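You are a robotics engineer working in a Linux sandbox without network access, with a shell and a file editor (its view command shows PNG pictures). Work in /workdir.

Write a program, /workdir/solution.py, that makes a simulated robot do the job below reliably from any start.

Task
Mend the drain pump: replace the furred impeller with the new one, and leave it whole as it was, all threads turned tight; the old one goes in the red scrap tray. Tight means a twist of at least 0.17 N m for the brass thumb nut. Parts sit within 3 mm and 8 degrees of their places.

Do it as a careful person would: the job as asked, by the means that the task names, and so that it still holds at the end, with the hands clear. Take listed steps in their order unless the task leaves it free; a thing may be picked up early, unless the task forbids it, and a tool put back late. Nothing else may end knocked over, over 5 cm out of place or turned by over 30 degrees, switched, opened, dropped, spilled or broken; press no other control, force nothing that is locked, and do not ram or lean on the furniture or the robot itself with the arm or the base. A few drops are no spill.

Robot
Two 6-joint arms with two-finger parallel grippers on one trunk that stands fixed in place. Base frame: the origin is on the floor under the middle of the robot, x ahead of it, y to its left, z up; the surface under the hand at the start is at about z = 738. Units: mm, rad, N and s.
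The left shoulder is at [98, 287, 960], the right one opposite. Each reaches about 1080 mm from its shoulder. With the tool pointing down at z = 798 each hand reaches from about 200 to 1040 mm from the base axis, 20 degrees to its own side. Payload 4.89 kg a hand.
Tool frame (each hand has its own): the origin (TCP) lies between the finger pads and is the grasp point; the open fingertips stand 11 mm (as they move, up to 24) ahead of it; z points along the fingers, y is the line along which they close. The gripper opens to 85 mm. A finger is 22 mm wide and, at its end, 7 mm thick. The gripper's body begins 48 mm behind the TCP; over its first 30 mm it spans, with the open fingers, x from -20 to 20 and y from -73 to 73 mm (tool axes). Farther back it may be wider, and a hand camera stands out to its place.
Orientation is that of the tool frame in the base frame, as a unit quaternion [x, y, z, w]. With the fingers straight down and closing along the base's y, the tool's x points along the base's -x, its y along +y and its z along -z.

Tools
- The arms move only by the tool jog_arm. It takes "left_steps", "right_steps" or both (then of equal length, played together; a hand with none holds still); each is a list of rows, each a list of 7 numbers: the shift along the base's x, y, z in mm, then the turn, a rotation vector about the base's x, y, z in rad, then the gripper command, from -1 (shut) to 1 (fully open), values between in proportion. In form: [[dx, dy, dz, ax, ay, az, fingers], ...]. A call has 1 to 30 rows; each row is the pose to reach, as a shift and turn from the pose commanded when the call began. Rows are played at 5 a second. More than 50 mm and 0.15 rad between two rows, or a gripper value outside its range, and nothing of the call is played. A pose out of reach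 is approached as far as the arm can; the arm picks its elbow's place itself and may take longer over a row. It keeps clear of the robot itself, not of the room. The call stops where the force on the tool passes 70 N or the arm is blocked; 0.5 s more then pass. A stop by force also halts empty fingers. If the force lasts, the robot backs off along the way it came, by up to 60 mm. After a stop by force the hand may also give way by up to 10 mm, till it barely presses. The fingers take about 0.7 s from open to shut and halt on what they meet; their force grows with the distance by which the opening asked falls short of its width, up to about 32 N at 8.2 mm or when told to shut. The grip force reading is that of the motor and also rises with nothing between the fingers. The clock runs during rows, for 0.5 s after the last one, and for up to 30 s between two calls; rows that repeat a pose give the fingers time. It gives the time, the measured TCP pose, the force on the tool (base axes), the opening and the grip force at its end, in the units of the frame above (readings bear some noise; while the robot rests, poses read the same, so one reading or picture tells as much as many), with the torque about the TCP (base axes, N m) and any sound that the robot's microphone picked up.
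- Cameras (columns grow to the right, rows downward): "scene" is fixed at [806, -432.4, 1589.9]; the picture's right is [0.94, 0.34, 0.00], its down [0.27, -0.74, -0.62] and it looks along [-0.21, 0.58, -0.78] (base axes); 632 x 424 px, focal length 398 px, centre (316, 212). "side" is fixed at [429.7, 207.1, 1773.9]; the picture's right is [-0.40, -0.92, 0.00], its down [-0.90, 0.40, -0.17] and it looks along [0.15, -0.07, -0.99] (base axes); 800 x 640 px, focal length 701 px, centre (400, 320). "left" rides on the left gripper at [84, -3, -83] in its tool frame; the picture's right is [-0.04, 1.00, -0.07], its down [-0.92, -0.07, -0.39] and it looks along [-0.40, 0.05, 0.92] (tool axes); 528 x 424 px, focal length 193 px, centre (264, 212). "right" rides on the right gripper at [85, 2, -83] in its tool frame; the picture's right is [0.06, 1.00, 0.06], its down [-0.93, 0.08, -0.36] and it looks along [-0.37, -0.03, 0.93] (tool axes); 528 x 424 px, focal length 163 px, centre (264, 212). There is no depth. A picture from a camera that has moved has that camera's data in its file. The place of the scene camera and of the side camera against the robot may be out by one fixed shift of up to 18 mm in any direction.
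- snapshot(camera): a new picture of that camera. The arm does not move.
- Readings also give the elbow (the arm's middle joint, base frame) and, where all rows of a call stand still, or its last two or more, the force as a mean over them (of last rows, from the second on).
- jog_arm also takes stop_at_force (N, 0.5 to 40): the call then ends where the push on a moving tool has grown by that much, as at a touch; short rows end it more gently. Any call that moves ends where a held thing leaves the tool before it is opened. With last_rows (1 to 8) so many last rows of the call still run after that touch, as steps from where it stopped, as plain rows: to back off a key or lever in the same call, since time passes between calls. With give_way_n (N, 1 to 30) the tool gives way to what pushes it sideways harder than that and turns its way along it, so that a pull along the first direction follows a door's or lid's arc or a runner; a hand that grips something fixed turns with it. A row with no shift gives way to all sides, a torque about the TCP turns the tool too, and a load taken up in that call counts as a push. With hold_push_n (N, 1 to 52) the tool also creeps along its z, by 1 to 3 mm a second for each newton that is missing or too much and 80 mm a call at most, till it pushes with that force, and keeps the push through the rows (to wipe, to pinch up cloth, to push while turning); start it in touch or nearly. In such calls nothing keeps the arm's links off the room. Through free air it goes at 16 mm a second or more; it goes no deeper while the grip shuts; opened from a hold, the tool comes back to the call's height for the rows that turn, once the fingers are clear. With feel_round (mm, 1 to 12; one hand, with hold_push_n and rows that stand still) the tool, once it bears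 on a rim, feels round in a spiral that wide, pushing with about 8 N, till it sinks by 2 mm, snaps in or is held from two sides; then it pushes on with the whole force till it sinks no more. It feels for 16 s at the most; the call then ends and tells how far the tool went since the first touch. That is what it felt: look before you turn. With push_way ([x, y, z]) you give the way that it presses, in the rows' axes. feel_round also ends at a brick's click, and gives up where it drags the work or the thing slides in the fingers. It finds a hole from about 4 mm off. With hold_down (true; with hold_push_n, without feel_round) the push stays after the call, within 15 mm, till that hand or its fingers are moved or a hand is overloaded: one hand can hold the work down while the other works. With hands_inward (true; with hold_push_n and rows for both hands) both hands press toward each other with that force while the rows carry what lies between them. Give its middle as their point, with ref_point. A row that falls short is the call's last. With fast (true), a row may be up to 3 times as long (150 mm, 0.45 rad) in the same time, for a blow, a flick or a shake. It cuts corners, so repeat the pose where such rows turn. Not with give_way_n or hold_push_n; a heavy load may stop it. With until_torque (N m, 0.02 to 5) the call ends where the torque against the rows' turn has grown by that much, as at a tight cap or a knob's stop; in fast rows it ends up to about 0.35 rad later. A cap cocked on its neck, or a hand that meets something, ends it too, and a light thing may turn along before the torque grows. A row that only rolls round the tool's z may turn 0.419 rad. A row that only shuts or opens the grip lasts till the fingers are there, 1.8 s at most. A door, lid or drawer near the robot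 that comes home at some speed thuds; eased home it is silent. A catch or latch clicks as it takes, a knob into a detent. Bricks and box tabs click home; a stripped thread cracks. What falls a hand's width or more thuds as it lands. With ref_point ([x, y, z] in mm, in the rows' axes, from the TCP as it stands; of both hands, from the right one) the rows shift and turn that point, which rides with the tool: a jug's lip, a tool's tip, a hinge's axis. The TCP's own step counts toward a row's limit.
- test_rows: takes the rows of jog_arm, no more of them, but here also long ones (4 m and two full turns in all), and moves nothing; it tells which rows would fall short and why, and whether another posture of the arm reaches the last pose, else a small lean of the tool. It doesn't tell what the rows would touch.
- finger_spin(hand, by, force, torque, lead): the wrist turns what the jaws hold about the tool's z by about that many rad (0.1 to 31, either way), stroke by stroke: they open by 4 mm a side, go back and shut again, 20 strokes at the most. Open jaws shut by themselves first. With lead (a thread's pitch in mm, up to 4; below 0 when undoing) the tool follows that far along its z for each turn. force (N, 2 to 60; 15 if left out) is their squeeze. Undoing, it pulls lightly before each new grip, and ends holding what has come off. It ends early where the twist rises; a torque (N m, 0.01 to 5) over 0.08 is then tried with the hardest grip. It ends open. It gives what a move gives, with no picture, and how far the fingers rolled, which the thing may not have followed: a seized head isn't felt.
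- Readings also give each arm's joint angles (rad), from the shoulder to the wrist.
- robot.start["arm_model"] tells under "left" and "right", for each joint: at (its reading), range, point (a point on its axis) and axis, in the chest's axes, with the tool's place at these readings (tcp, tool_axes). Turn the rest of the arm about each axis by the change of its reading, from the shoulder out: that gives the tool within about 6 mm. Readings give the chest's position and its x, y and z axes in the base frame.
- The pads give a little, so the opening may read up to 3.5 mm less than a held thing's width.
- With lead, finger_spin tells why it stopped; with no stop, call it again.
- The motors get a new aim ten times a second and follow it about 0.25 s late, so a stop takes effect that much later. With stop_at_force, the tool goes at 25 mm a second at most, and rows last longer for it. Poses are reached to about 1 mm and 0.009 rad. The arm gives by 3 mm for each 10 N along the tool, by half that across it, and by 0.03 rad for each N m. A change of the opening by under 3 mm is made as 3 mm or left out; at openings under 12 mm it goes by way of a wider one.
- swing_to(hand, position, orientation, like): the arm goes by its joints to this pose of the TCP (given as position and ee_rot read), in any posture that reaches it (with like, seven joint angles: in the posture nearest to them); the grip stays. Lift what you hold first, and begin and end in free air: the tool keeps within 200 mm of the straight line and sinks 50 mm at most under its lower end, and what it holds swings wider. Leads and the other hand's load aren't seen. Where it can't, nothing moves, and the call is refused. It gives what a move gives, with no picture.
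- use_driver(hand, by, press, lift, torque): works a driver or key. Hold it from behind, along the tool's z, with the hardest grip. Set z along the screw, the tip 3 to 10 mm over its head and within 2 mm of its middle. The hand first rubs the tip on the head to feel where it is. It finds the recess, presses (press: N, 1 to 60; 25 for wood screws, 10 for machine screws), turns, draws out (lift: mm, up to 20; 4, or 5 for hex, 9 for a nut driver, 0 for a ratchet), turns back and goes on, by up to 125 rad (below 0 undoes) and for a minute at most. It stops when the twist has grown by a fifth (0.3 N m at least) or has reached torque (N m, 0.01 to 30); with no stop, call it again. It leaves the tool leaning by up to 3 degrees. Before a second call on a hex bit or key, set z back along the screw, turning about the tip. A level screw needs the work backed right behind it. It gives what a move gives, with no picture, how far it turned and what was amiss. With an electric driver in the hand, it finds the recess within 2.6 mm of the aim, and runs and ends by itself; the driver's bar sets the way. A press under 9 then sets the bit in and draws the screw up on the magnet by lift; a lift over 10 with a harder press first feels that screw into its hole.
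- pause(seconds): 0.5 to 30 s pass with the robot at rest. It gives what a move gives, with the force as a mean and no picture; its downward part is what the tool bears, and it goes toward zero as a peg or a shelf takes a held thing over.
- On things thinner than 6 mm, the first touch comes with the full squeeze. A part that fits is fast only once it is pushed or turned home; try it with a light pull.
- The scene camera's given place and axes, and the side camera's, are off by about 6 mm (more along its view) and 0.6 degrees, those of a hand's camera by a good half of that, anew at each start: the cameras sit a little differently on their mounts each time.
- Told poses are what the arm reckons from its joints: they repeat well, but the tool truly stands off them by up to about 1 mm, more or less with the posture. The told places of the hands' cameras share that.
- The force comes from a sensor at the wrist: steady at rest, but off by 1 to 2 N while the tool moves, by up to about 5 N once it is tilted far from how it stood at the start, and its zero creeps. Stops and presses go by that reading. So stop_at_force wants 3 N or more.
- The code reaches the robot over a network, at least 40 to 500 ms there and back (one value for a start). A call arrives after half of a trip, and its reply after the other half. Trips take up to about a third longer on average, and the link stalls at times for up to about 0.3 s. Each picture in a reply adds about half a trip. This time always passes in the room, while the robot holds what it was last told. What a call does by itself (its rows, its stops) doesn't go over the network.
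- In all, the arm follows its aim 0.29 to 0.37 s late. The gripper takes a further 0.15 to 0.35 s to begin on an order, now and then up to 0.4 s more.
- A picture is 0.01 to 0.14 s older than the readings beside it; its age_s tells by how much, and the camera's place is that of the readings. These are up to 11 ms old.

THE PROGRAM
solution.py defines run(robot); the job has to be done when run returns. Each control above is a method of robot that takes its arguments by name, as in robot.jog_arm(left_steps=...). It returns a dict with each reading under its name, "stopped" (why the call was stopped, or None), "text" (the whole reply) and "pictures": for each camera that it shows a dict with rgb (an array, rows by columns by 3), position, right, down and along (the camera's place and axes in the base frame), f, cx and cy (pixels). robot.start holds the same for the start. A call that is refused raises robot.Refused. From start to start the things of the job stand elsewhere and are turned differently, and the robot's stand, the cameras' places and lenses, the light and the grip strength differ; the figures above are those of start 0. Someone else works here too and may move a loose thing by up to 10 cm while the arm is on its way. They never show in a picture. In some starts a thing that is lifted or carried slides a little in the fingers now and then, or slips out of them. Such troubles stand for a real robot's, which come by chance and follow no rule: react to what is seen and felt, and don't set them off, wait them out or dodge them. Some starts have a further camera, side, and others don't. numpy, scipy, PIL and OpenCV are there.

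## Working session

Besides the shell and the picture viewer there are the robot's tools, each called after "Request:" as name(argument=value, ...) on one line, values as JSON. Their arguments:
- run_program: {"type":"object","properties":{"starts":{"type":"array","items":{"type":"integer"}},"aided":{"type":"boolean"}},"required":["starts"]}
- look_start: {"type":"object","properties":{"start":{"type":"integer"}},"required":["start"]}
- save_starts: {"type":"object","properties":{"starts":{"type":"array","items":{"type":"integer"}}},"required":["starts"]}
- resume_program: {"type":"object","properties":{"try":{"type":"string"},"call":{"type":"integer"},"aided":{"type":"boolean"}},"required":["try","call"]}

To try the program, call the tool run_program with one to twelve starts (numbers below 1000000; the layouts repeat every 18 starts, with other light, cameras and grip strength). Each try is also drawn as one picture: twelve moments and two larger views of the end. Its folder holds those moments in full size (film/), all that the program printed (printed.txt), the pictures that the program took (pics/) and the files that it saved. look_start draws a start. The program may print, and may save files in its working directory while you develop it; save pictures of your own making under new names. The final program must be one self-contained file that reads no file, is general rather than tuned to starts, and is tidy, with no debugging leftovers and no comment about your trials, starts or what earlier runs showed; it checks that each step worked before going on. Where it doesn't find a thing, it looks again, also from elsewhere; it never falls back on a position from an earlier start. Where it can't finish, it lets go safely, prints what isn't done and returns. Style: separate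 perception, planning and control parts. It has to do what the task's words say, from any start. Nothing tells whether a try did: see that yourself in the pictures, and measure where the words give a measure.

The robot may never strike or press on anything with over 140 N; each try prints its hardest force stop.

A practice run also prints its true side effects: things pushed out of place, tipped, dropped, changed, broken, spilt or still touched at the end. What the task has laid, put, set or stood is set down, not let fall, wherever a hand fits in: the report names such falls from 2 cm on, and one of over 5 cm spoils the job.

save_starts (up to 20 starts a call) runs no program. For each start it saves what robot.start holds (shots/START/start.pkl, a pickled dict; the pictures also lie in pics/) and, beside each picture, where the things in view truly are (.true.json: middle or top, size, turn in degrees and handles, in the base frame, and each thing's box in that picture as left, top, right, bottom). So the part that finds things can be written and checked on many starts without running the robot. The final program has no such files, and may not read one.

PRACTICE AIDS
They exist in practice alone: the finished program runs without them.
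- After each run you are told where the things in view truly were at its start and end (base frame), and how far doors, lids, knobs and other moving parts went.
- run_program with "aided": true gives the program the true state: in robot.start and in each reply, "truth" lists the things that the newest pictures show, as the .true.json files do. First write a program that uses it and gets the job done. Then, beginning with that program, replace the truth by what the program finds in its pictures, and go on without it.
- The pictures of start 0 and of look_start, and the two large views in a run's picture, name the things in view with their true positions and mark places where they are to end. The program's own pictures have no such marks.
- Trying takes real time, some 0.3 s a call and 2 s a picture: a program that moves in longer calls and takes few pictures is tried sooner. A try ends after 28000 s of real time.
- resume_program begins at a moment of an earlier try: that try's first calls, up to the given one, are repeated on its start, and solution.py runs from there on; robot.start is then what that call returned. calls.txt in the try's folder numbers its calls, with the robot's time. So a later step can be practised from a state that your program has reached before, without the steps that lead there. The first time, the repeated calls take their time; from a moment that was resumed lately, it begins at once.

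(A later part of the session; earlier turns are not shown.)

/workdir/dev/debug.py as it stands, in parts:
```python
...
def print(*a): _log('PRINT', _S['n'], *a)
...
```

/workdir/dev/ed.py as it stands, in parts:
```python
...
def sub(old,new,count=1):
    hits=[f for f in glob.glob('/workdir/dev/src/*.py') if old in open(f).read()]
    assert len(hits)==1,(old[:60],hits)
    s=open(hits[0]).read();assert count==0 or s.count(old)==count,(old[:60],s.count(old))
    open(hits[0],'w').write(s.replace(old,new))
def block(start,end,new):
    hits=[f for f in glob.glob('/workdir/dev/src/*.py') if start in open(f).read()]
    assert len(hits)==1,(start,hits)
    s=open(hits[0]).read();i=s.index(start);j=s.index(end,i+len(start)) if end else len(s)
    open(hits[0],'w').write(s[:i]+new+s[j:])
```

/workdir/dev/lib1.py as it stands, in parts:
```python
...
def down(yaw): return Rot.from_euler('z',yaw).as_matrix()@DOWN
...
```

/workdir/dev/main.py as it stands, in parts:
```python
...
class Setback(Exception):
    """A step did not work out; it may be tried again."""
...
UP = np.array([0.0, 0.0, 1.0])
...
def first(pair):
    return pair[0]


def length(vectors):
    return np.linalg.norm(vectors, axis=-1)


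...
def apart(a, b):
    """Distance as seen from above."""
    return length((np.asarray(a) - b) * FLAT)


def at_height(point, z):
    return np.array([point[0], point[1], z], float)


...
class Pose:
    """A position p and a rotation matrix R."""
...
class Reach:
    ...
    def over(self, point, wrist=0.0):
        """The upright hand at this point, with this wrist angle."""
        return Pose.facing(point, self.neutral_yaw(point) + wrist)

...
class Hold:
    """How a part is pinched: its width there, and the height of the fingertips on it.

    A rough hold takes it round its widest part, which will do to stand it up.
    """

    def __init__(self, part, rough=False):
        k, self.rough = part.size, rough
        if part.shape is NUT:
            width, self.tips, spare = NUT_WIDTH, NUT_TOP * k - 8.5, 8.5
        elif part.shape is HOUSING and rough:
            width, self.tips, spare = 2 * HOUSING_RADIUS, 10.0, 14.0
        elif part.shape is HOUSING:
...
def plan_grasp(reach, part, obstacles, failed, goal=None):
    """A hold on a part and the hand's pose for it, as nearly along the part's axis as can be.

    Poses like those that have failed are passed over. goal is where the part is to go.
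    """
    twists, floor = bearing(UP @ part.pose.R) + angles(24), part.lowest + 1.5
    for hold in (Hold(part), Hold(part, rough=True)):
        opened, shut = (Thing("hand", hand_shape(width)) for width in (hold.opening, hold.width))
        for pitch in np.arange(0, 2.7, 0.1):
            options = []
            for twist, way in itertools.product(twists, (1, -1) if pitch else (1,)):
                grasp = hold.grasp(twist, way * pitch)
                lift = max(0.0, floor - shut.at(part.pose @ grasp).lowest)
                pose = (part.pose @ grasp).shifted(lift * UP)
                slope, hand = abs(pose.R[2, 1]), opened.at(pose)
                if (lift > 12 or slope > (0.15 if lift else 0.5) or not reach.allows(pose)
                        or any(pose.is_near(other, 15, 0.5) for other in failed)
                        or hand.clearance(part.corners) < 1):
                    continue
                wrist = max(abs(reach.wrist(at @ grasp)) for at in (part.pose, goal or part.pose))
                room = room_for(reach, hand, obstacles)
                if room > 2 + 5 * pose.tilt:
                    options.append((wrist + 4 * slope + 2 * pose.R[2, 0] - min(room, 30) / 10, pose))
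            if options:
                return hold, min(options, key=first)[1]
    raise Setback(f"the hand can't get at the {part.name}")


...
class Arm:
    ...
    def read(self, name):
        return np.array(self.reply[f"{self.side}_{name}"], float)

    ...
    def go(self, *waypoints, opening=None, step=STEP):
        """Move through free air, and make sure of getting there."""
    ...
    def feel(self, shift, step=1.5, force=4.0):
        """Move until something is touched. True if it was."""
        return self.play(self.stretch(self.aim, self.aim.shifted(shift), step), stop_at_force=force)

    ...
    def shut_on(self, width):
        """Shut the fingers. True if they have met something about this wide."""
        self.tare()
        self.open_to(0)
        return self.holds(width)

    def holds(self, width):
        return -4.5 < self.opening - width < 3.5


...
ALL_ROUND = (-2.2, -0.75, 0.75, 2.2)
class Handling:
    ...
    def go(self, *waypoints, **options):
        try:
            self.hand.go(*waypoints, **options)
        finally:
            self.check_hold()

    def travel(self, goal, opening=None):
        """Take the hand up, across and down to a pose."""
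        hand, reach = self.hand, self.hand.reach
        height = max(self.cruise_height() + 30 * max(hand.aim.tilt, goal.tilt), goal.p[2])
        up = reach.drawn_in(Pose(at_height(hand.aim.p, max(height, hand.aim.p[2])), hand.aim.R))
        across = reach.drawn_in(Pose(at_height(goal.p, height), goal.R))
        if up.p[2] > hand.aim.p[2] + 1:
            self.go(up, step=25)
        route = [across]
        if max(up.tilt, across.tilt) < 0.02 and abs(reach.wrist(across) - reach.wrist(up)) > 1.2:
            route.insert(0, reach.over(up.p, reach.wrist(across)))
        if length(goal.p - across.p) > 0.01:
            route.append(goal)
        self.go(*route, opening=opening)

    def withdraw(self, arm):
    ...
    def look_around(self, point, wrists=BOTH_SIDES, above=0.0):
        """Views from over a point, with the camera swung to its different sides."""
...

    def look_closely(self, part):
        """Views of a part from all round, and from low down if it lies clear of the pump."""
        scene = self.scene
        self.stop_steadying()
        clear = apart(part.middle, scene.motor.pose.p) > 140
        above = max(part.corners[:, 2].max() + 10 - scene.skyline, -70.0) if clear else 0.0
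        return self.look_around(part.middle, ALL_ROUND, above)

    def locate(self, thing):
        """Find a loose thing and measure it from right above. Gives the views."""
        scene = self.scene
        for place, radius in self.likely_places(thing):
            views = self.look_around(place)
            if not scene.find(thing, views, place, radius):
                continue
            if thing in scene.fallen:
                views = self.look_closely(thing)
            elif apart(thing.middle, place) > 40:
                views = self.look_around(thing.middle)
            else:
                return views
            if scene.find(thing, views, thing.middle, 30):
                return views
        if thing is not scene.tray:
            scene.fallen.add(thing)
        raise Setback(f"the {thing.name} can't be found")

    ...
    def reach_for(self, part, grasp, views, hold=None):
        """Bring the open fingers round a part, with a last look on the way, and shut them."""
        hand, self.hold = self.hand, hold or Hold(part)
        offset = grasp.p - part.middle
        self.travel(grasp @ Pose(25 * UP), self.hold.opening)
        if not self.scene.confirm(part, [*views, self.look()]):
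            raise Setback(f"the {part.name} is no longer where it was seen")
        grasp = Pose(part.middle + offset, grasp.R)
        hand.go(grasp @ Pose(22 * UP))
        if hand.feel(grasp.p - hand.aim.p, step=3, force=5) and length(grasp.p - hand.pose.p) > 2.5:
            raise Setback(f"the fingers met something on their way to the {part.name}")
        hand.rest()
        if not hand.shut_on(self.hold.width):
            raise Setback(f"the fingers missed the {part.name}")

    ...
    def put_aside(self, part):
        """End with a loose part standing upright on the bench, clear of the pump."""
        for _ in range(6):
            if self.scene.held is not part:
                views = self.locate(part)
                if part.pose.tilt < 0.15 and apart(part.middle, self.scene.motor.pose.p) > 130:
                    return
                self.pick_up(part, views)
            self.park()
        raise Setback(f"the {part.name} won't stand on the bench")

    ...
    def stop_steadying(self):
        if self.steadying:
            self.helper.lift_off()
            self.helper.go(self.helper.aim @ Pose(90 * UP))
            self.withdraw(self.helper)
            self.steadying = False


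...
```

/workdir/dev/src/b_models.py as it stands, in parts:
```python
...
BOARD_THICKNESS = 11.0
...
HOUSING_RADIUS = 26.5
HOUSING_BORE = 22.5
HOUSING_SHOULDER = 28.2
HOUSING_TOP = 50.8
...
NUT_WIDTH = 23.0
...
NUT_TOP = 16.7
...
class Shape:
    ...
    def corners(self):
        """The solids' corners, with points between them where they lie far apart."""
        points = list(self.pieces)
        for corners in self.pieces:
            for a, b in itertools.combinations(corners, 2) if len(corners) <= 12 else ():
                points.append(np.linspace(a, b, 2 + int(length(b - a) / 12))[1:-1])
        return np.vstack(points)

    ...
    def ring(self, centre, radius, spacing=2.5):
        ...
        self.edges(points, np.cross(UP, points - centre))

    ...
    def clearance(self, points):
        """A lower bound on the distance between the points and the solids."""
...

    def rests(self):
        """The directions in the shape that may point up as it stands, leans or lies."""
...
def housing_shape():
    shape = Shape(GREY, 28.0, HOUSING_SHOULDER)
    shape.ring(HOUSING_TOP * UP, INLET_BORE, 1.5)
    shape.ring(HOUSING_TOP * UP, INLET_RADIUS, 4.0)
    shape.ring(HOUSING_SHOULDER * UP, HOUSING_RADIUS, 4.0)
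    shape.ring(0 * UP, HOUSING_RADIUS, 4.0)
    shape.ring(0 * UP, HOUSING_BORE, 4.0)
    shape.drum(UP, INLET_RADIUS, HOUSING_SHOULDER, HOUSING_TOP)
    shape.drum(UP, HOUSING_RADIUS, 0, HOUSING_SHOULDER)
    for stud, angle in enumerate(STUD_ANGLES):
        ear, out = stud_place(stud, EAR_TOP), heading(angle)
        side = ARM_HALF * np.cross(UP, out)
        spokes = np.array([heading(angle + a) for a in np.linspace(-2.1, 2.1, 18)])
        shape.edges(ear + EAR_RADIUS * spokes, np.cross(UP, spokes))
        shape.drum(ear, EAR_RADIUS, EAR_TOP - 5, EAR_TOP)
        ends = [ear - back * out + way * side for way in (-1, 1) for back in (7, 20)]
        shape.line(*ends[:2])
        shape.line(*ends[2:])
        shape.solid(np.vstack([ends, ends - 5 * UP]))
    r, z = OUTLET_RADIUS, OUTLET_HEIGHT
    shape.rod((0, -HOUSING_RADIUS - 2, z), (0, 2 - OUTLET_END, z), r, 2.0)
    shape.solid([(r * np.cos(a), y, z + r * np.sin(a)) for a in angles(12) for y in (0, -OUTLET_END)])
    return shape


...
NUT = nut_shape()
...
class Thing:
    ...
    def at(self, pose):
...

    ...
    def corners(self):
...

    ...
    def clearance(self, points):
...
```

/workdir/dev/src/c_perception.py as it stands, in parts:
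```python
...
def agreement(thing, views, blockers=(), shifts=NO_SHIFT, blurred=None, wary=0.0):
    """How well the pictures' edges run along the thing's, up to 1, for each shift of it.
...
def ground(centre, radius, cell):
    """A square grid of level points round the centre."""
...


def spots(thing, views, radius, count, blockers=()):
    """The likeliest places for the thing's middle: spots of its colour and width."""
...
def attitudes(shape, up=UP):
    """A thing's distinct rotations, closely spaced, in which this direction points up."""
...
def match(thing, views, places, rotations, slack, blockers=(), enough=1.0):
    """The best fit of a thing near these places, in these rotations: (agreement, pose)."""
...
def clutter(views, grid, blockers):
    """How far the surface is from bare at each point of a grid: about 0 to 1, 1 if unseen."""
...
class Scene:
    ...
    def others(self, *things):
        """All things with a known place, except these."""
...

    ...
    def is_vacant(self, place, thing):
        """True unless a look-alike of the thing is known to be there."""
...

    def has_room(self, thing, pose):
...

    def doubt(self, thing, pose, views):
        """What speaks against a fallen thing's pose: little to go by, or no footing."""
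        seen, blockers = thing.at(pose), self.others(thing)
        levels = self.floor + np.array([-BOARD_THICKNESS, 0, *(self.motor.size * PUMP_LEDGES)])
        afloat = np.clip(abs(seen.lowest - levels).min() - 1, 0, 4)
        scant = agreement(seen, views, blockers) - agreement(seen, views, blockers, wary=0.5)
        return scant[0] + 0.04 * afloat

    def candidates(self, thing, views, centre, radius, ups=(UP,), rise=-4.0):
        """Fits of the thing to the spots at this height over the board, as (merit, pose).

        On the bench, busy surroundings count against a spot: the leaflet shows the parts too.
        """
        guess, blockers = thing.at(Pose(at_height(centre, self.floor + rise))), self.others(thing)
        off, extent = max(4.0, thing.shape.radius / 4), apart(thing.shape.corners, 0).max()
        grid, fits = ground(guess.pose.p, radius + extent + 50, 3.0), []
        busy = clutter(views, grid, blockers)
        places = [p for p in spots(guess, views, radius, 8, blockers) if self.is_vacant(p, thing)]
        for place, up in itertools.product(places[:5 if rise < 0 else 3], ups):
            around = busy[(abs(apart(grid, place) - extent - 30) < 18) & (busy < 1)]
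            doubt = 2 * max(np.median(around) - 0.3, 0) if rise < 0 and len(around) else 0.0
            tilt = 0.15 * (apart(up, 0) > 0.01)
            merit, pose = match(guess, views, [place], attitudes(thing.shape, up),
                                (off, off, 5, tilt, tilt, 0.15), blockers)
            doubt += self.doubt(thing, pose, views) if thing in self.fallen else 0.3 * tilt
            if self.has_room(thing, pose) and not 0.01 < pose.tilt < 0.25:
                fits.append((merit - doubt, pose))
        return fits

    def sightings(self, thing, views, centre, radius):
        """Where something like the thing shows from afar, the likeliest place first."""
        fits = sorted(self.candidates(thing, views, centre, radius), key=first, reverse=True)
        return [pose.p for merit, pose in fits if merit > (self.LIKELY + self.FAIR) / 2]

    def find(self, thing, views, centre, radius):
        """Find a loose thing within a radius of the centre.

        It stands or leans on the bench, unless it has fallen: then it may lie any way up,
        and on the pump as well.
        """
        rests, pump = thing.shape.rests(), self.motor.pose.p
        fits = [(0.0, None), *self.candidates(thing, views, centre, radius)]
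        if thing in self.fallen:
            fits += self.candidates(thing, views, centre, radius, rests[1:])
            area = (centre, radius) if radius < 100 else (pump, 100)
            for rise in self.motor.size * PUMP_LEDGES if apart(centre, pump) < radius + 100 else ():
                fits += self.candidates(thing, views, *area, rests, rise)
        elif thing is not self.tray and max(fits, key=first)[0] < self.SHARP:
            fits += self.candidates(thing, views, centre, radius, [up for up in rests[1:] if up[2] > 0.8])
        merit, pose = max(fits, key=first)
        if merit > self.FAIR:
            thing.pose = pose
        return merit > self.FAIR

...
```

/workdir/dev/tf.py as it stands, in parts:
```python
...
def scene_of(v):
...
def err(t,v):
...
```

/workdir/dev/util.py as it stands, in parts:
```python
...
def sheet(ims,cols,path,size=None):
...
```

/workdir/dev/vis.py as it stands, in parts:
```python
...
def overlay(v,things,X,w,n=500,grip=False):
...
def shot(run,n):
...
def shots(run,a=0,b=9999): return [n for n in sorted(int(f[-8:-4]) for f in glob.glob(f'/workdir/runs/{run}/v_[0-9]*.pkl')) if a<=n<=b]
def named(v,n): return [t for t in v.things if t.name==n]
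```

```bash
cd /workdir/dev; sed -n 360,700p src/f_job.py; cat mk.sh; cat ed.py
```

```text
        self.pump_shift += scene.motor.pose.p - before

    def draw_pump_in(self):
        reach, motor = self.hand.reach, self.scene.motor
        for _ in range(3):
            far = at_height(motor.pose.p - 55 * reach.inward(motor.pose.p), self.cruise_height())
            if reach.excess(Pose(far)) < 0:
                return
            self.carry_pump((reach.excess(Pose(far)) + 10) * reach.inward(far))
        raise Setback("the pump is out of reach")

    def return_pump(self):
        self.stop_steadying()
        if length(self.pump_shift) > 10:
            self.carry_pump(-self.pump_shift)
        if length(self.pump_shift) > 10:
            raise Setback("the pump did not come along")

    def steady_base(self):
        self.locate_pump()
        if not self.steadying:
            self.draw_pump_in()
            self.steady(plan_corner_hold, 15)
            self.locate_pump()

    # ----- taking it apart

    def grip_fitted_nut(self, nut, wrist):
        grasp = self.hand.reach.over(nut.pose.p + Hold(nut).grasp().p, wrist)
        self.reach_for(nut, grasp, self.pump_views)

    def regrip(self, nut, wrist, place):
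        hand, hold = self.hand, Hold(nut)
        hand.open_to(hold.opening)
        hand.go(hand.reach.over(place, hand.reach.wrist(hand.aim)), hand.reach.over(place, wrist))
        if not hand.shut_on(hold.width):
            raise Setback("the fingers missed the thumb nut")

    def is_fast(self):
        """Pull lightly on what the fingers hold. True if it stays where it is."""
        self.hand.shift(2.5 * UP)
        return self.hand.push < -2.2

    def unscrew(self, nut):
        hand, rise = self.hand, THREAD_PITCH * WRIST_LIMIT / np.pi
        self.steady_base()
        self.grip_fitted_nut(nut, -WRIST_LIMIT)
        place, in_hand = hand.aim.p, hand.pose.inverse() @ nut.pose
        for stroke in range(16):
            if stroke:
                self.regrip(nut, -WRIST_LIMIT, place + min(stroke * rise, 6) * UP)
            hand.roll_to(WRIST_LIMIT, rise)
            if not self.is_fast() and not self.is_fast():
                nut.pose = hand.pose @ in_hand
                self.take(nut)
                return self.go(hand.aim.shifted(12 * UP), step=4)
        raise Setback("the thumb nut does not come off")

    def lift_housing(self, housing):
        hand = self.hand
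        self.locate_pump()
        self.reach_for(housing, hand.reach.over(housing.pose.p + Hold(housing).grasp().p),
                       self.pump_views)
        self.take(housing)
        hand.shift(8 * UP)
        if hand.push < -6:
            hand.shift(-8 * UP)
            self.leave_fitted(housing)
            raise Setback("the housing does not lift off")
        self.go(hand.aim.shifted(25 * UP), step=4)

    def take_off(self, part, undo):
        """Undo a part from the pump and stand it on the bench."""
        if part in self.scene.fitted:
            spot = self.bare_spot(part)
            undo(part)
            self.set_down(spot)
        self.put_aside(part)

    def pull_old(self):
        scene, hand, old = self.scene, self.hand, self.scene.old
        self.stop_steadying()
        old.pose = scene.seat(old)
        self.locate_pump()
        straddle, _ = plan_straddle(self.helper.reach, scene.motor)
        grasp = Pose.facing(scene.seat(old).p + Hold(old).grasp().p, bearing(straddle.R[:, 2]))
        grasp = hand.reach.over(grasp.p, np.clip(hand.reach.wrist(grasp), -WRIST_LIMIT, WRIST_LIMIT))
        self.reach_for(old, grasp, self.pump_views)
        start, in_hand = hand.pose.p[2], hand.pose.inverse() @ old.pose
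        self.steady(plan_straddle, 50)
        while hand.push < -2.2 or hand.pose.p[2] < start + 10:
            if hand.push < -54 or hand.aim.p[2] > start + 45:
                hand.shift((start - hand.aim.p[2]) * UP)
                raise Setback("the furred impeller does not come off")
            stopped = hand.shift(5 * UP, step=1)
            if stopped or not hand.holds(Hold(old).width):
                raise Setback("the fingers slid off the furred impeller")
        old.pose = hand.pose @ in_hand
        self.take(old)
        self.go(hand.aim.shifted(15 * UP), step=4)
        self.check_grasp()
        self.stop_steadying()

    def in_tray(self):
        scene = self.scene
        views = self.locate(scene.tray)
        return (scene.find(scene.old, views, scene.tray.pose.p, TRAY_HALF)
                and abs(scene.tray.local(scene.old.middle)[:2]).max() < TRAY_HALF - DISC_RADIUS / 2)

    def scrap_old(self):
        scene = self.scene
        if scene.old in scene.fitted:
            self.pull_old()
        elif scene.held is not scene.old:
            if self.in_tray():
                return
            self.pick_up(scene.old, self.locate(scene.old))
        self.locate(scene.tray)
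        floor = scene.tray.point(TRAY_FLOOR * UP)
        self.set_down(floor + 8 * self.hand.reach.inward(floor))
        if not self.in_tray():
            raise Setback("the furred impeller is not in the tray")

    # ----- putting it together

    def over_seat(self, part, height):
        """The hand's pose that has its part so high above its seat."""
        seat, reach = self.scene.seat(part).shifted(height * UP), self.hand.reach
        if part.shape is NUT:
            R = reach.over(seat.p, WRIST_LIMIT).R
            return Pose(seat.p - R @ self.in_hand.p, R)
        easy = reach.neutral_yaw(seat.p) + self.in_hand.yaw
        yaw = easy + wrap(seat.yaw - easy, part.shape.period)
        return Pose.facing(seat.p, yaw) @ self.in_hand.inverse()

    def thread_on(self, part, tips, within):
        """Lower the held part over the shaft or the studs, to within so much of its seat.

        tips is how far above its seat it first meets them. If it does not slide on, places
        close by are tried.
        """
        scene, hand = self.scene, self.hand
        above = self.over_seat(part, 0)
        self.travel(Pose(at_height(above.p, self.cruise_height()), above.R))
        view = hand.look()
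        if not self.check_grasp(view):
            raise Setback(f"the {part.name} has slid in the fingers")
        if not scene.pump_in_place(view):
            self.locate_pump()
        self.travel(self.over_seat(part, tips + 10))
        for aside in (0 * UP, *circle(0 * UP, 0.9, 6), *circle(0 * UP, 1.8, 9)):
            self.go(self.over_seat(part, tips + 3).shifted(aside), step=4)
            hand.tare()
            for _ in range(2):
                self.lower(scene.gap(part) + 4, step=1.2)
                if scene.gap(part) <= within:
                    return
        self.go(hand.aim.shifted(20 * UP), step=4)
        self.park()
        raise Setback(f"the {part.name} does not go on")

    def leave_fitted(self, part):
        self.check_hold()
        self.scene.fitted.append(part)
        self.scene.held = None

    def is_seated(self, part, views, within):
        seat = self.scene.seat(part)
        return (self.scene.confirm(part, views) and length(part.pose.p - seat.p) < within
                and (part.shape is not HOUSING or abs(wrap(part.pose.yaw - seat.yaw)) < 0.1))

    def check_seated(self, part):
        self.locate_pump()
        if not self.is_seated(part, self.pump_views, 2.5):
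            self.scene.fitted.remove(part)
            raise Setback(f"the {part.name} is not in its seat")

    def fit_new(self):
        hand, new = self.hand, self.scene.new
        if new not in self.scene.fitted:
            self.locate_pump()
            self.fetch(new)
            self.thread_on(new, tips=22, within=8)
            for force in (25, 45, 60):
                hand.press(force)
                hand.relax()
                if self.is_fast():
                    break
            hand.press(12)
            hand.relax()
            self.leave_fitted(new)
            self.release()
        self.check_seated(new)

    def fit_housing(self):
        hand, housing = self.hand, self.scene.housing
        if housing not in self.scene.fitted:
            self.locate_pump()
            self.fetch(housing, self.scene.seat(housing))
            self.thread_on(housing, tips=28, within=4)
            hand.press(10)
            hand.relax()
            self.leave_fitted(housing)
            self.release()
        self.check_seated(housing)
        self.rim = self.touch_rim()

    def start_nut(self, nut):
        """Set a nut on its stud and turn it until the thread has caught."""
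        hand = self.hand
        if nut in self.scene.fitted:
            return
        self.steady_base()
        self.fetch(nut)
        if not self.steadying:
            self.steady_base()
        self.thread_on(nut, tips=(STUD_TOP - NUT_SEAT) * nut.size, within=9)
        place = hand.pose.p
        for stroke in range(3):
            if stroke:
                hand.shift(-1.5 * UP)
                self.regrip(nut, WRIST_LIMIT, place)
            hand.shift(-1.5 * UP)
            hand.roll_to(-WRIST_LIMIT, -0.7, until_torque=0.15)
            hand.shift(1.5 * UP)
            if self.is_fast():
                hand.shift(-2.5 * UP)
                self.leave_fitted(nut)
                return self.release()
        self.go(hand.aim.shifted(15 * UP), step=4)
        raise Setback("the thumb nut's thread does not catch")

    def run_down(self, nut):
        """Screw a nut down to just short of the housing; one alone would pull it askew."""
        hand, lead = self.hand, THREAD_PITCH * nut.size / (2 * np.pi)
        for _ in range(6):
            self.steady_base()
            gap = self.touch(nut.point(NUT_TOP * UP), 0) - self.rim + NUT_UNDER_RIM * nut.size
            angle = (0.85 * gap - 0.05) / lead
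            if angle < 1:
                return
            strokes = int(angle / (2 * WRIST_LIMIT)) + 1
            swing = angle / strokes
            nut.pose = Pose(at_height(nut.pose.p, self.scene.seat(nut).p[2] + gap))
            self.grip_fitted_nut(nut, swing / 2)
            for stroke in range(strokes):
                if stroke:
                    self.regrip(nut, swing / 2, hand.aim.p)
                snug = hand.roll_to(-swing / 2, -lead * swing, until_torque=0.2)
                nut.pose = nut.pose.shifted(-lead * swing * UP)
                if snug:
                    break
            self.release()
            if gap < 1.5:
                return
        raise Setback("the thumb nut does not run down")

    def twist_up(self, nut, torque):
        """Turn a nut in small steps until the wrist measures this torque. Gives the angle."""
        hand, wrists = self.hand, np.linspace(2.0, -2.0, 28)
        self.grip_fitted_nut(nut, wrists[0])
        for stroke in range(4):
            if stroke:
                self.regrip(nut, wrists[0], hand.aim.p)
            for wrist in wrists[1:]:
                hand.roll_to(wrist)
                if hand.twist >= torque:
                    self.release()
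                    return stroke * np.ptp(wrists) + wrists[0] - wrist
        raise Setback("the thumb nut does not get tight")

    def tighten(self):
        """Tighten the nuts in turn, round after round, until none of them yields any more."""
        self.steady_base()
        for nut in self.scene.nuts:
            self.twist_up(nut, 0.7 * TIGHT)
        for _ in range(4):
            if max([self.twist_up(nut, 2 * TIGHT) for nut in self.scene.nuts]) < 1.0:
                return
        raise Setback("the thumb nuts don't stay tight")

    def inspect(self):
        self.locate_pump()
        for part in self.scene.outer_parts():
            if not self.is_seated(part, self.pump_views, 2.5):
                raise Setback(f"the {part.name} is not in its seat")
        self.scrap_old()

    # ----- seeing it through

    def recover(self):
        """After a setback, free the hands from whatever they are not meant to carry."""
        if self.scene.held is None:
            self.release()
        self.stop_steadying()

    def attempt(self, action, *arguments):
        for _ in range(8):
            try:
                action(*arguments)
                return True
            except (Setback, self.robot.Refused) as setback:
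                print(f"setback: {setback}")
                self.quietly(self.recover)
        return False

    def quietly(self, action, *arguments):
        try:
            action(*arguments)
        except (Setback, self.robot.Refused) as setback:
            print(f"setback: {setback}")

    def run(self):
        steps = self.steps()
        while steps and self.attempt(*steps[0][1:]):
            steps.pop(0)
        if self.scene.held:
            self.attempt(self.park)
        self.quietly(self.stop_steadying)
        self.attempt(self.withdraw, self.hand)
        if steps:
            print("not done: " + "; ".join(step[0] for step in steps))
        else:
            print("done: new impeller fitted, pump closed and tight, old impeller in the tray")


def run(robot):
    Repair(robot).run()
#!/bin/bash
cd /workdir/dev && cat src/*.py > main.py && python3 -m pyflakes main.py 2>/dev/null; cat main.py debug.py $1 > ../solution.py && (cd /tmp && python3 -c "import runpy;runpy.run_path('/workdir/solution.py')") && wc -l main.py
import glob
def sub(old,new,count=1):
    hits=[f for f in glob.glob('/workdir/dev/src/*.py') if old in open(f).read()]
    assert len(hits)==1,(old[:60],hits)
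    s=open(hits[0]).read();assert count==0 or s.count(old)==count,(old[:60],s.count(old))
    open(hits[0],'w').write(s.replace(old,new))
def block(start,end,new):
    hits=[f for f in glob.glob('/workdir/dev/src/*.py') if start in open(f).read()]
    assert len(hits)==1,(start,hits)
    s=open(hits[0]).read();i=s.index(start);j=s.index(end,i+len(start)) if end else len(s)
    open(hits[0],'w').write(s[:i]+new+s[j:])
```

```bash
cd /workdir/dev; cat debug.py; cat tf.py; cat vis.py; ls ../runs | tail -30; du -sh ../runs; df -h /workdir | tail -1
```

```text
# ---------------------------------------------------------------- development wrapper
import pickle, time, traceback
np.set_printoptions(suppress=True, precision=1, linewidth=200)
_LOG = open('log.txt', 'w'); _S = dict(n=0, pics=0, truth=[], job=None, clock=0)
_NAMES = {'pump': 'pump motor', 'housing': 'pump housing', 'thumb nut': 'brass thumb nut', 'scrap tray': 'red scrap tray'}
def _log(*a): _LOG.write(' '.join(map(str, a)) + '\n'); _LOG.flush()
def print(*a): _log('PRINT', _S['n'], *a)
def _true(t, pose=None):
    pose = pose or t.pose
    c = [x for x in _S['truth'] if x['name'] == _NAMES.get(t.name, t.name)]
    if not c or pose is None: return f'{t.name} {None if pose is None else (pose.p, round(np.degrees(pose.yaw)), round(np.degrees(pose.tilt)))}'
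    g = min(c, key=lambda x: length(np.array(x['centre']) - t.at(pose).middle)); C = t.at(pose).corners
    mid = (C.min(0) + C.max(0)) / 2 if pose.tilt > .1 else pose.p
    d = np.array([*(mid[:2] - g['centre'][:2]), C[:, 2].min() - g['foot_top_z'][0]])
    return f"{t.name} {pose.p} err {d} yaw {np.degrees(wrap(pose.yaw - np.radians(g['yaw']), t.shape.period or 1e-6)):.1f} tilt {np.degrees(pose.tilt):.0f}/{g['tilt']}"
class _Robot:
    def __init__(s, r): s.r = r; s.start = r.start; s.Refused = r.Refused
    def __getattr__(s, name):
        def call(**k):
            rep = getattr(s.r, name)(**k); _S['n'] += 1; _S['clock'] = rep.get('clock', _S['clock'])
            if name == 'snapshot':
                t = rep.get('truth') or []; _S['truth'] = t['things'] if isinstance(t, dict) else t
                j = _S['job']; p = dict(rep['pictures'][k['camera']]); p['rgb'] = cv2.imencode('.png', p['rgb'])[1]
                a = [x for x in (j.hand, j.helper) if x.side == k['camera']]
                if a: p.update(tp=a[0].pose.p, tR=a[0].pose.R @ TURNED_OVER, opening=a[0].opening, err=a[0].camera_error.copy())
                p.update(truth=_S['truth'], things=[(t.name, t.pose.p, t.pose.R, t.size, t in j.scene.fitted, t is j.scene.held) for t in j.scene.others()])
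                pickle.dump(p, open(f"v_{_S['n']:04d}.pkl", 'wb')); _log(' ', _S['n'], 'snap', k['camera'])
            else:
                h = 'left' if 'left_steps' in k or k.get('hand') == 'left' else 'right'; rows = k.get(h + '_steps', [[0] * 7])
                txt = [l[:160] for l in rep['text'].split('\n') if not l.startswith(('left', 'right', 'chest', 'clock', 'truth'))]
                _log(' ', _S['n'], f"t{rep['clock']:.0f}", h[0], len(rows), np.array(rows[-1]), *[f'{a}={b:.2g}' for a, b in k.items() if isinstance(b, (int, float))], '->', np.array(rep[h + '_position']), f"w{rep[h + '_joint angles'][6]:.2f}", 'F', np.array(rep[h + '_contact_force']), 'T', rep[h + '_torque'][2], 'o', rep[h + '_opening'], 'g', rep[h + '_finger_force'], 'H%.0f' % rep[('right' if h == 'left' else 'left') + '_contact_force'][2], *txt)
            return rep
        return call
def _wrap(cls, name, after):
    f = getattr(cls, name)
    def g(self, *a, **k):
        t0 = time.process_time(); r = f(self, *a, **k); _log('SEE', _S['n'], name, f"{time.process_time() - t0:.1f}s", after(self, r, *a)); return r
    setattr(cls, name, g)
_ag = lambda s, t, v: '%.2f' % agreement(t, v, s.others(t, s.held))[0] if t.pose is not None else '-'
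_pump = lambda s, r, v, *a: f'{r} ' + ' | '.join(_ag(s, t, v) + ' ' + _true(t) for t in [s.motor, *s.outer_parts()])
_wrap(Scene, 'sight_pump', lambda s, r, v, *a: f'{r} {_true(s.motor)}')
_wrap(Scene, 'calibrate', lambda s, r, v: _pump(s, r, v) + f' k {s.motor.size:.4f} {v[0].error[:3]} {1000 * v[0].error[3:]}')
_wrap(Scene, 'track_pump', _pump)
_wrap(Scene, 'find', lambda s, r, t, v, *a: f'{r} {_ag(s, t, v)} {_true(t)}')
_wrap(Scene, 'confirm', lambda s, r, t, v, *a: f'{r} {_ag(s, t, v[-1:])} {_true(t)}')
_wrap(Scene, 'see_held', lambda s, r, v, *a: f'believed {_true(s.held)} | seen ' + ('None' if r is None else f'{agreement(s.held.at(r), [v])[0]:.2f} {_true(s.held, r)} inhand {(v.gripper.pose.inverse() @ r).p}'))
_attempt = Repair.attempt
def _att(self, action, *a):
    _log('STEP', _S['n'], f"t{_S['clock']:.0f}", action.__name__); return _attempt(self, action, *a)
Repair.attempt = _att
def run(robot):
    import builtins
    _S['job'] = job = Repair(_Robot(robot))
    try: job.run()
    except Exception: _log('PRINT CRASH', traceback.format_exc())
    builtins.print(''.join(l[6:130].rstrip() + '\n' for l in open('log.txt') if l.startswith('PRINT'))[-700:])
from vis import *
import re,time
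NM={'housing':'pump housing','thumb nut':'brass thumb nut','scrap tray':'red scrap tray'}
np.set_printoptions(precision=1)
def scene_of(v):
    sc=M.Scene();sc.fitted=[];pool=[sc.motor,sc.tray,*sc.seats]
    for x in v.things:
        t=next(y for y in pool if y.name==x.name);pool.remove(t);t.pose,t.size=x.pose,x.size
        if x.fitted: sc.fitted.append(t)
        if x.held: t.pose=None
    sc.resize(sc.motor.size);return sc
def err(t,v):
    c=[x for x in v.p['truth'] if x['name']==NM.get(t.name,t.name)]
    if not c: return 'unseen'
    g=min(c,key=lambda x:M.length(np.array(x['centre'])-t.middle));C=t.corners
    mid=t.point((t.shape.corners.min(0)+t.shape.corners.max(0))/2*[0,0,1])
    return f"{np.array([*(mid[:2]-g['centre'][:2]),C[:,2].min()-g['foot_top_z'][0]])} {np.degrees(t.pose.tilt):.0f}/{g['tilt']}"
def finds(run):
    log=open(f'../runs/{run}/log.txt').read()
    for n,ok,name,pos in re.findall(r'SEE (\d+) find \S+ (\w+) \S+ ([a-z ]+) (?:\(array\()?\[([^]]*)\]',log):
        ns=shots(run,0,int(n))[-2:];vs=[shot(run,k) for k in ns];sc=scene_of(vs[-1])
        pos=np.array(pos.replace(',',' ').split(),float)
        t=min([x for x in (sc.tray,*sc.seats) if x.name==name and x not in sc.fitted],key=lambda x:0 if x.pose is None else M.apart(x.pose.p,pos))
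        yield int(n),ok,sc,t,vs
if __name__=='__main__':
  for run in [a for a in sys.argv[1:] if a[0]!="-"]:
    for n,ok,sc,t,vs in finds(run):
        if run.endswith("t5") and n>580 or "-f" in sys.argv and t is not sc.tray: sc.fallen.add(t)
        t0=time.time();r=sc.find(t,vs,vs[-1].gripper.pose.p,160)
        print(run[-2:],n,t.name[-9:],ok[0],r,'%.1fs'%(time.time()-t0),*(['%.2f'%M.agreement(t,vs,sc.others(t))[0],'%.2f'%sc.doubt(t,t.pose,vs),err(t,vs[-1])] if r else []))
import glob,sys
from util import *
def build():
    src=''.join(open(f).read() for f in sorted(glob.glob('/workdir/dev/src/*.py')))
    open('/workdir/dev/main.py','w').write(src)
build()
import main as M
np.set_printoptions(suppress=True,precision=2,linewidth=160)
def mkview(p,err):
    v=M.View(p,M.Thing('g',M.gripper_shape(float(p['opening'])),M.Pose(p['tp'],p['tR']@np.diag([-1.,1,-1]))),err) if 'tp' in p else M.View(p)
    v.rgb=p['rgb'];return v
def overlay(v,things,X,w,n=500,grip=False):
    u=v.project(np.array(X,float));d=v.camera.inverse().apply(X)[2];k=n/(2*w*v.focal/d)
    A=np.array([[k,0,n/2-k*(u[0]-.5)],[0,k,n/2-k*(u[1]-.5)]]);im=cv2.warpAffine(v.rgb,A,(n,n),flags=cv2.INTER_CUBIC)
    if grip:
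        g=np.stack(np.meshgrid(np.arange(0,n,6),np.arange(0,n,6)),-1).reshape(-1,2);px=(g-n/2)/k+u
        P=v.camera.apply(np.column_stack([(px-v.centre)/v.focal,np.ones(len(px))])*300)
        for q in g[v.gripper.hides(P,v.camera.p)]: im[q[1],q[0]]=(0,255,255)
    for t in things:
        _,P,N=v.edges_of(t,things)
        for q in (v.project(P)-u)*k+n/2: cv2.circle(im,(int(q[0]*16),int(q[1]*16)),18,(0,255,0),-1,cv2.LINE_AA,4)
    return im
def truepose(t,addyaw=0):
    return M.Pose([*t['centre'][:2],t['foot_top_z'][0]],M.turn(np.radians(t['yaw']+addyaw)*M.UP))
SH={'pump':M.MOTOR,'housing':M.HOUSING,'thumb nut':M.NUT,'furred impeller':M.OLD_IMPELLER,'new impeller':M.NEW_IMPELLER,'scrap tray':M.TRAY}
def shot(run,n):
    p=pickle.load(open(f'/workdir/runs/{run}/v_{n:04d}.pkl','rb'));p['rgb']=cv2.imdecode(p['rgb'],1)
    v=mkview(p,p.get('err'));v.p=p;v.things=[]
    for name,P,R,k,fitted,held in p['things']:
        t=M.Thing(name,SH[name],M.Pose(P,R),k);t.fitted=fitted;t.held=held;v.things.append(t)
    return v
def shots(run,a=0,b=9999): return [n for n in sorted(int(f[-8:-4]) for f in glob.glob(f'/workdir/runs/{run}/v_[0-9]*.pkl')) if a<=n<=b]
def named(v,n): return [t for t in v.things if t.name==n]
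013_start10
013_start12
013_start13
013_start15
013_start17
013_start2
013_start4
013_start5
013_start7
013_start9
014_start1
015_start0
015_start10
015_start2
015_start4
015_start6
015_start9
016_start4
017_start4
018_start4
019_start10
019_start11
019_start16
019_start3
019_start5
019_start7
019_start8
019_start9
020_start9
021_start9
2.2G	../runs
/dev/vda        252G  3.7G   78G   5% /
```

```bash
cd /workdir/dev; grep -n "SEE.*housing" ../runs/019_start10/log.txt | grep -v "track_pump\|calibrate" | cut -c1-170; cat > t1.py <<'E'
from vis import *
run='019_start10'
import re
log=open(f'../runs/{run}/log.txt').read()
ns=[int(n) for n in re.findall(r'SEE (\d+) (?:confirm|find) \S+ True \S+ housing',log)]
ims=[]
for n in ns[1:4]:
    v=shot(run,n);h=named(v,'housing')[0]
    ims+= [overlay(v,[],h.middle,60,420),overlay(v,[h],h.middle,60,420)]
sheet(ims[::2]+ims[1::2],3)
E
grep -n "def sheet" -A8 util.py; python3 t1.py
```

```text
236:SEE 208 confirm 0.1s True 0.77 housing [650.4  99.4 823.1] err [ 0.4  0.4 -0.9] yaw -0.1 tilt 0/0
244:SEE 215 see_held 0.0s believed housing [650.   99.3 856.2] err [ 0.   0.3 -0.8] yaw -0.1 tilt 0/0 | seen 0.76 housing [651.5  98.8 855.6] err [ 1.5 -0.2 -1.9] yaw -0.
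374:SEE 325 find 3.4s True 0.82 housing [724.9 394.7 755.7] err [-0.1  0.7 -1.3] yaw -0.4 tilt 0/0
377:SEE 327 confirm 0.1s True 0.82 housing [724.9 394.6 755.9] err [-0.1  0.6 -1.1] yaw -0.3 tilt 0/0
384:SEE 333 see_held 0.0s believed housing [724.7 394.7 781.5] err [ 0.7 -0.3 -1.5] yaw -0.3 tilt 0/0 | seen 0.86 housing [725.5 394.8 781.4] err [ 1.5 -0.2 -2.2] yaw -0.
393:SEE 340 see_held 0.0s believed housing [650.7  99.2 863.2] err [ 0.7 -0.8 -0.9] yaw 0.2 tilt 0/1 | seen 0.76 housing [651.5  99.  862.6] err [ 1.5 -1.  -1.6] yaw 0.2 
408:SEE 353 confirm 0.0s True 0.79 housing [650.5  99.6 823.3] err [ 0.5 -0.4 -0.9] yaw -0.7 tilt 1/0
885:SEE 766 confirm 0.0s True 0.77 housing [651.2  99.9 823.1] err [ 0.2 -0.1 -1.1] yaw -1.0 tilt 1/0
16:def sheet(ims,cols,path,size=None):
17-    if size: ims=[cv2.resize(i,size,interpolation=cv2.INTER_AREA if i.shape[1]>size[0] else cv2.INTER_CUBIC) for i in ims]
18-    h=max(i.shape[0] for i in ims);w=max(i.shape[1] for i in ims)
19-    rows=-(-len(ims)//cols)
20-    S=np.zeros((rows*h,cols*w,3),np.uint8)
21-    for k,i in enumerate(ims):
22-        if i.ndim==2:i=np.dstack([i]*3)
23-        S[k//cols*h:k//cols*h+i.shape[0],k%cols*w:k%cols*w+i.shape[1]]=i
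24-    cv2.imwrite(path,S[...,::-1])Traceback (most recent call last):
  File "/workdir/dev/t1.py", line 10, in <module>
    sheet(ims[::2]+ims[1::2],3)
    ~~~~~^^^^^^^^^^^^^^^^^^^^^^
TypeError: sheet() missing 1 required positional argument: 'path'
```

View /workdir/dev/a.png

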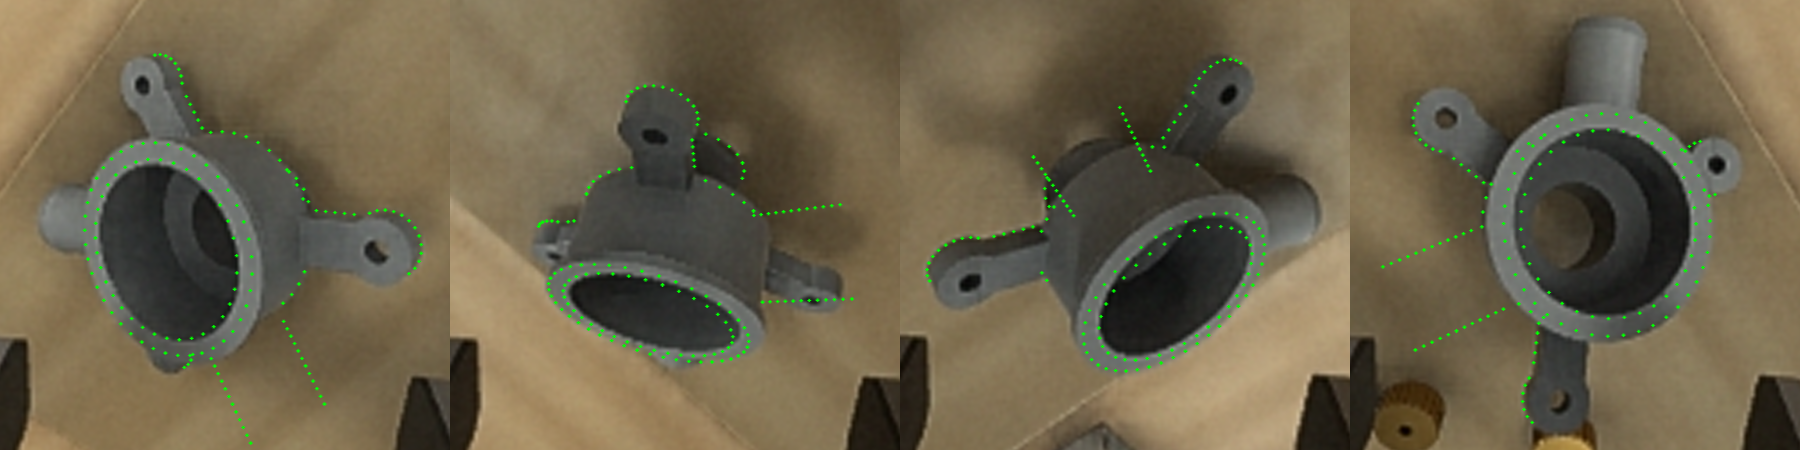

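```bash
cd /workdir/dev; sed -i "s/,3)$/,3,'a.png')/" t1.py; python3 t1.py
```

```text
(no output)
```

View /workdir/dev/a.png

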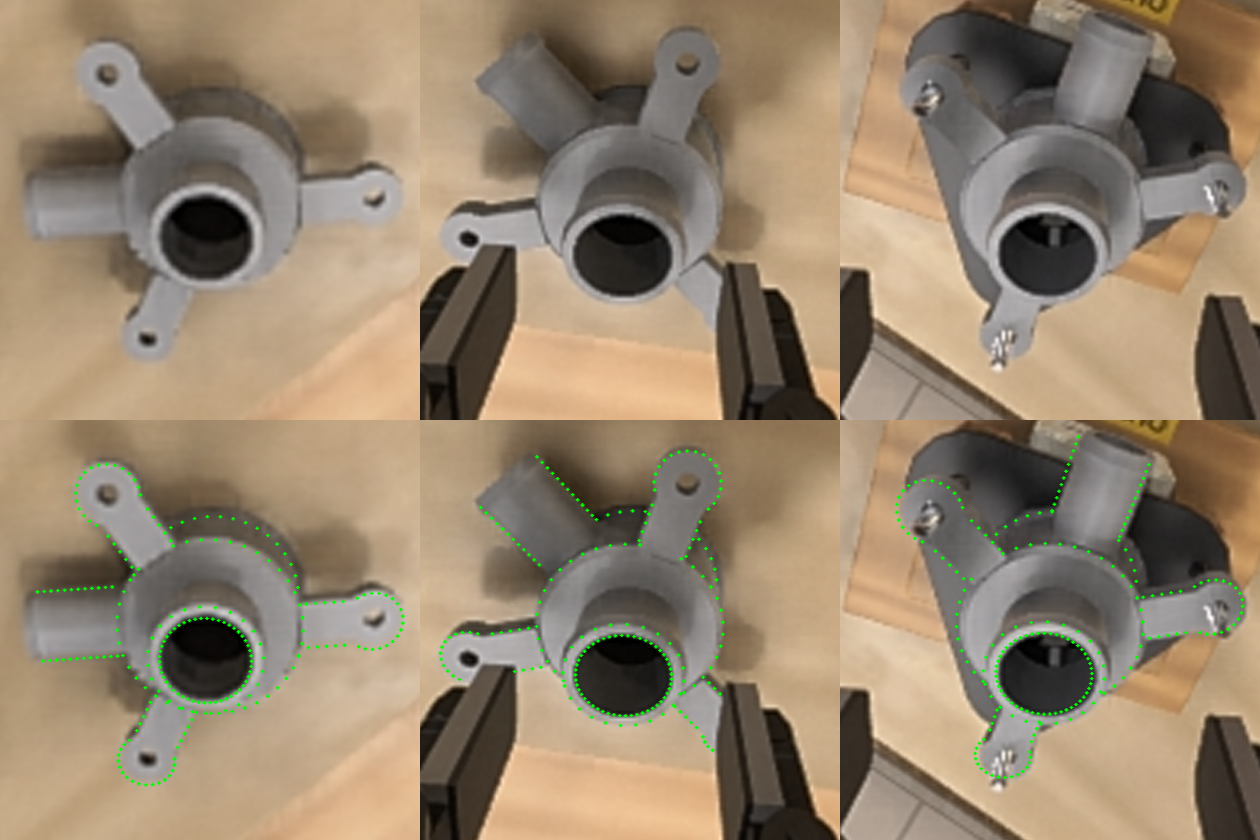

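```bash
cd /workdir/dev; cp -r src src_021; cat > e1.py <<'E'
from ed import *
sub("HOUSING_BORE = 22.5\n","HOUSING_BORE = 22.0\nFLANGE_RADIUS = 28.5\n")
sub("shape.ring(0 * UP, HOUSING_RADIUS, 4.0)","shape.ring(0 * UP, FLANGE_RADIUS, 4.0)")
block("    def doubt(self, thing, pose, views):","    def find(self, thing",'''    def doubt(self, thing, pose, views):
        """What speaks against a fallen thing's pose: little to go by, or no footing."""
        seen, blockers = thing.at(pose), self.others(thing)
        afloat = min(abs(seen.lowest - self.floor + below) for below in (0, BOARD_THICKNESS))
        if seen.lowest > self.floor:
            afloat = min(afloat, *(other.clearance(seen.corners) for other in blockers))
        scant = agreement(seen, views, blockers) - agreement(seen, views, blockers, wary=0.5)
        return scant[0] + 0.05 * np.clip(afloat - 1, 0, 4)

    def unrest(self, thing, place, views):
        """How busy the bench looks round a place for the thing; 0 if it is bare there.

        It tells a part from its picture on the leaflet.
        """
        extent = apart(thing.shape.corners, 0).max()
        grid = ground(at_height(place, self.floor), extent + 60, 3.0)
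        busy = clutter(views, grid, self.others(thing))
        around = busy[(abs(apart(grid, place) - extent - 30) < 18) & (busy < 1)]
        return max(np.median(around) - 0.3, 0.0) if len(around) else 0.0

    def candidates(self, thing, views, centre, radius, ups=(UP,), rise=-4.0):
        """Fits of the thing to the spots at this height over the board, as (merit, pose)."""
        guess, blockers = thing.at(Pose(at_height(centre, self.floor + rise))), self.others(thing)
        off, fits = max(4.0, thing.shape.radius / 4), []
        places = [p for p in spots(guess, views, radius, 8, blockers) if self.is_vacant(p, thing)]
        for place in places[:5 if rise < 0 else 3]:
            unrest = self.unrest(thing, place, views) if rise < 0 else 0.0
            for up in ups if unrest < 0.25 else ():
                tilt = 0.15 * (up[2] < 0.99)
                merit, pose = match(guess, views, [place], attitudes(thing.shape, up),
                                    (off, off, 5, tilt, tilt, 0.15), blockers)
                doubt = self.doubt(thing, pose, views) if thing in self.fallen else 0.3 * tilt
                if self.has_room(thing, pose) and not 0.01 < pose.tilt < 0.25:
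                    fits.append((merit - doubt - 2 * unrest, pose))
        return fits

    def sightings(self, thing, views, centre, radius):
        """Where something like the thing shows from afar, the likeliest place first."""
        ups, places = thing.shape.rests() if thing in self.fallen else (UP,), []
        for merit, pose in sorted(self.candidates(thing, views, centre, radius, ups), key=first)[::-1]:
            place = thing.at(pose).middle
            if merit > (self.LIKELY + self.FAIR) / 2 and all(apart(place, p) > 40 for p in places):
                places.append(place)
        return places

''')
sub('''        if part.shape is NUT:
            width, self.tips, spare = NUT_WIDTH, NUT_TOP * k - 8.5, 8.5
''','''        if part.shape is NUT:
            width, self.tips, spare = NUT_WIDTH, NUT_TOP * k - 8.5, 18.0 if rough else 8.5
''')
sub('''    A rough hold takes it round its widest part, which will do to stand it up.
''','''    A rough hold takes it round its widest part, with room to spare; it will do to stand it up.
''')
sub('''    Poses like those that have failed are passed over. goal is where the part is to go.
''','''    Poses like those that have failed are passed over. goal is where the part is to go.
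''')
sub('''    for hold in (Hold(part), Hold(part, rough=True)):
''','''    holds = [Hold(part), Hold(part, rough=True)]
    for hold in holds if len(failed) < 2 else holds[::-1]:
''')
sub('''    def travel(self, goal, opening=None):
        """Take the hand up, across and down to a pose."""''','''    def travel(self, goal, opening=None, wary=False):
        """Take the hand up, across and down to a pose; if wary, it feels its way down."""''')
sub('''        if length(goal.p - across.p) > 0.01:
            route.append(goal)
        self.go(*route, opening=opening)
''','''        if length(goal.p - across.p) > 0.01 and not wary:
            route.append(goal)
        self.go(*route, opening=opening)
        if wary and hand.feel(goal.p - hand.aim.p, step=5, force=6):
            raise Setback("something is in the hand's way")
''')
block("    def look_closely(self, part):","    def locate(self, thing):",'''    def look_closely(self, part, views):
        """Views of a part from all round, and from low down if it lies in the clear."""
        scene = self.scene
        self.stop_steadying()
        clear = apart(part.middle, scene.motor.pose.p) > 140 and not scene.unrest(part, part.middle, views)
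        above = max(part.corners[:, 2].max() + 10 - scene.skyline, -70.0) if clear else 0.0
        return self.look_around(part.middle, ALL_ROUND, above)

''')
sub("views = self.look_closely(thing)","views = self.look_closely(thing, views)")
sub("self.travel(grasp @ Pose(25 * UP), self.hold.opening)","self.travel(grasp @ Pose(25 * UP), self.hold.opening, wary=part in self.scene.fallen)")
sub('''        if not hand.shut_on(self.hold.width):
            raise Setback(f"the fingers missed the {part.name}")''','''        if not (hand.shut_on(self.hold.width) or self.hold.rough and hand.opening > self.hold.width / 2):
            raise Setback(f"the fingers missed the {part.name}")''')
sub('''apart(part.middle, self.scene.motor.pose.p) > 130:
                    return
''','''apart(part.middle, self.scene.motor.pose.p) > 130:
                    return self.scene.fallen.discard(part)
''')
E
python3 e1.py; ./mk.sh; cat > t2.py <<'E'
from tf import *
cases=[('021_start9',[1057,1059],'housing'),('021_start9',[885,887],'housing'),('021_start9',[997,999,1001,1003],'housing'),('021_start9',[1358,1360,1362,1364],'thumb nut')]
ims=[]
for run,ns,name in cases:
    ns=[n for n in ns if n in shots(run)]
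    vs=[shot(run,k) for k in ns];sc=scene_of(vs[-1]);c=vs[-1].gripper.pose.p
    t=min([x for x in sc.seats if x.name==name and x not in sc.fitted],key=lambda x:0 if x.pose is None else M.apart(x.pose.p,c))
    sc.fallen.add(t);t0=time.time();r=sc.find(t,vs,c,160 if len(ns)==2 else 30)
    print(ns,name,r,'%.0fs'%(time.time()-t0),'%.2f'%M.agreement(t,vs,sc.others(t))[0],'%.2f'%sc.doubt(t,t.pose,vs),err(t,vs[-1]))
    ims.append(overlay(vs[-1],[t],t.middle,80 if name=='housing' else 40,400))
sheet(ims,4,'a.png')
E
python3 t2.py
```

```text
1964 main.py
[1057, 1059] housing True 192s 0.59 0.10 [ 0.5 -0.6 12.1] 51/49
[885, 887] housing True 77s 0.77 0.27 [ 1.3 -0.2 28.9] 146/145
[997, 999, 1001, 1003] housing True 33s 0.82 0.13 [ 0.5  0.  29.5] 146/145
[1358, 1360, 1362, 1364] thumb nut True 4s 0.74 0.05 [ 0.3  0.2 -0.1] 174/172
```

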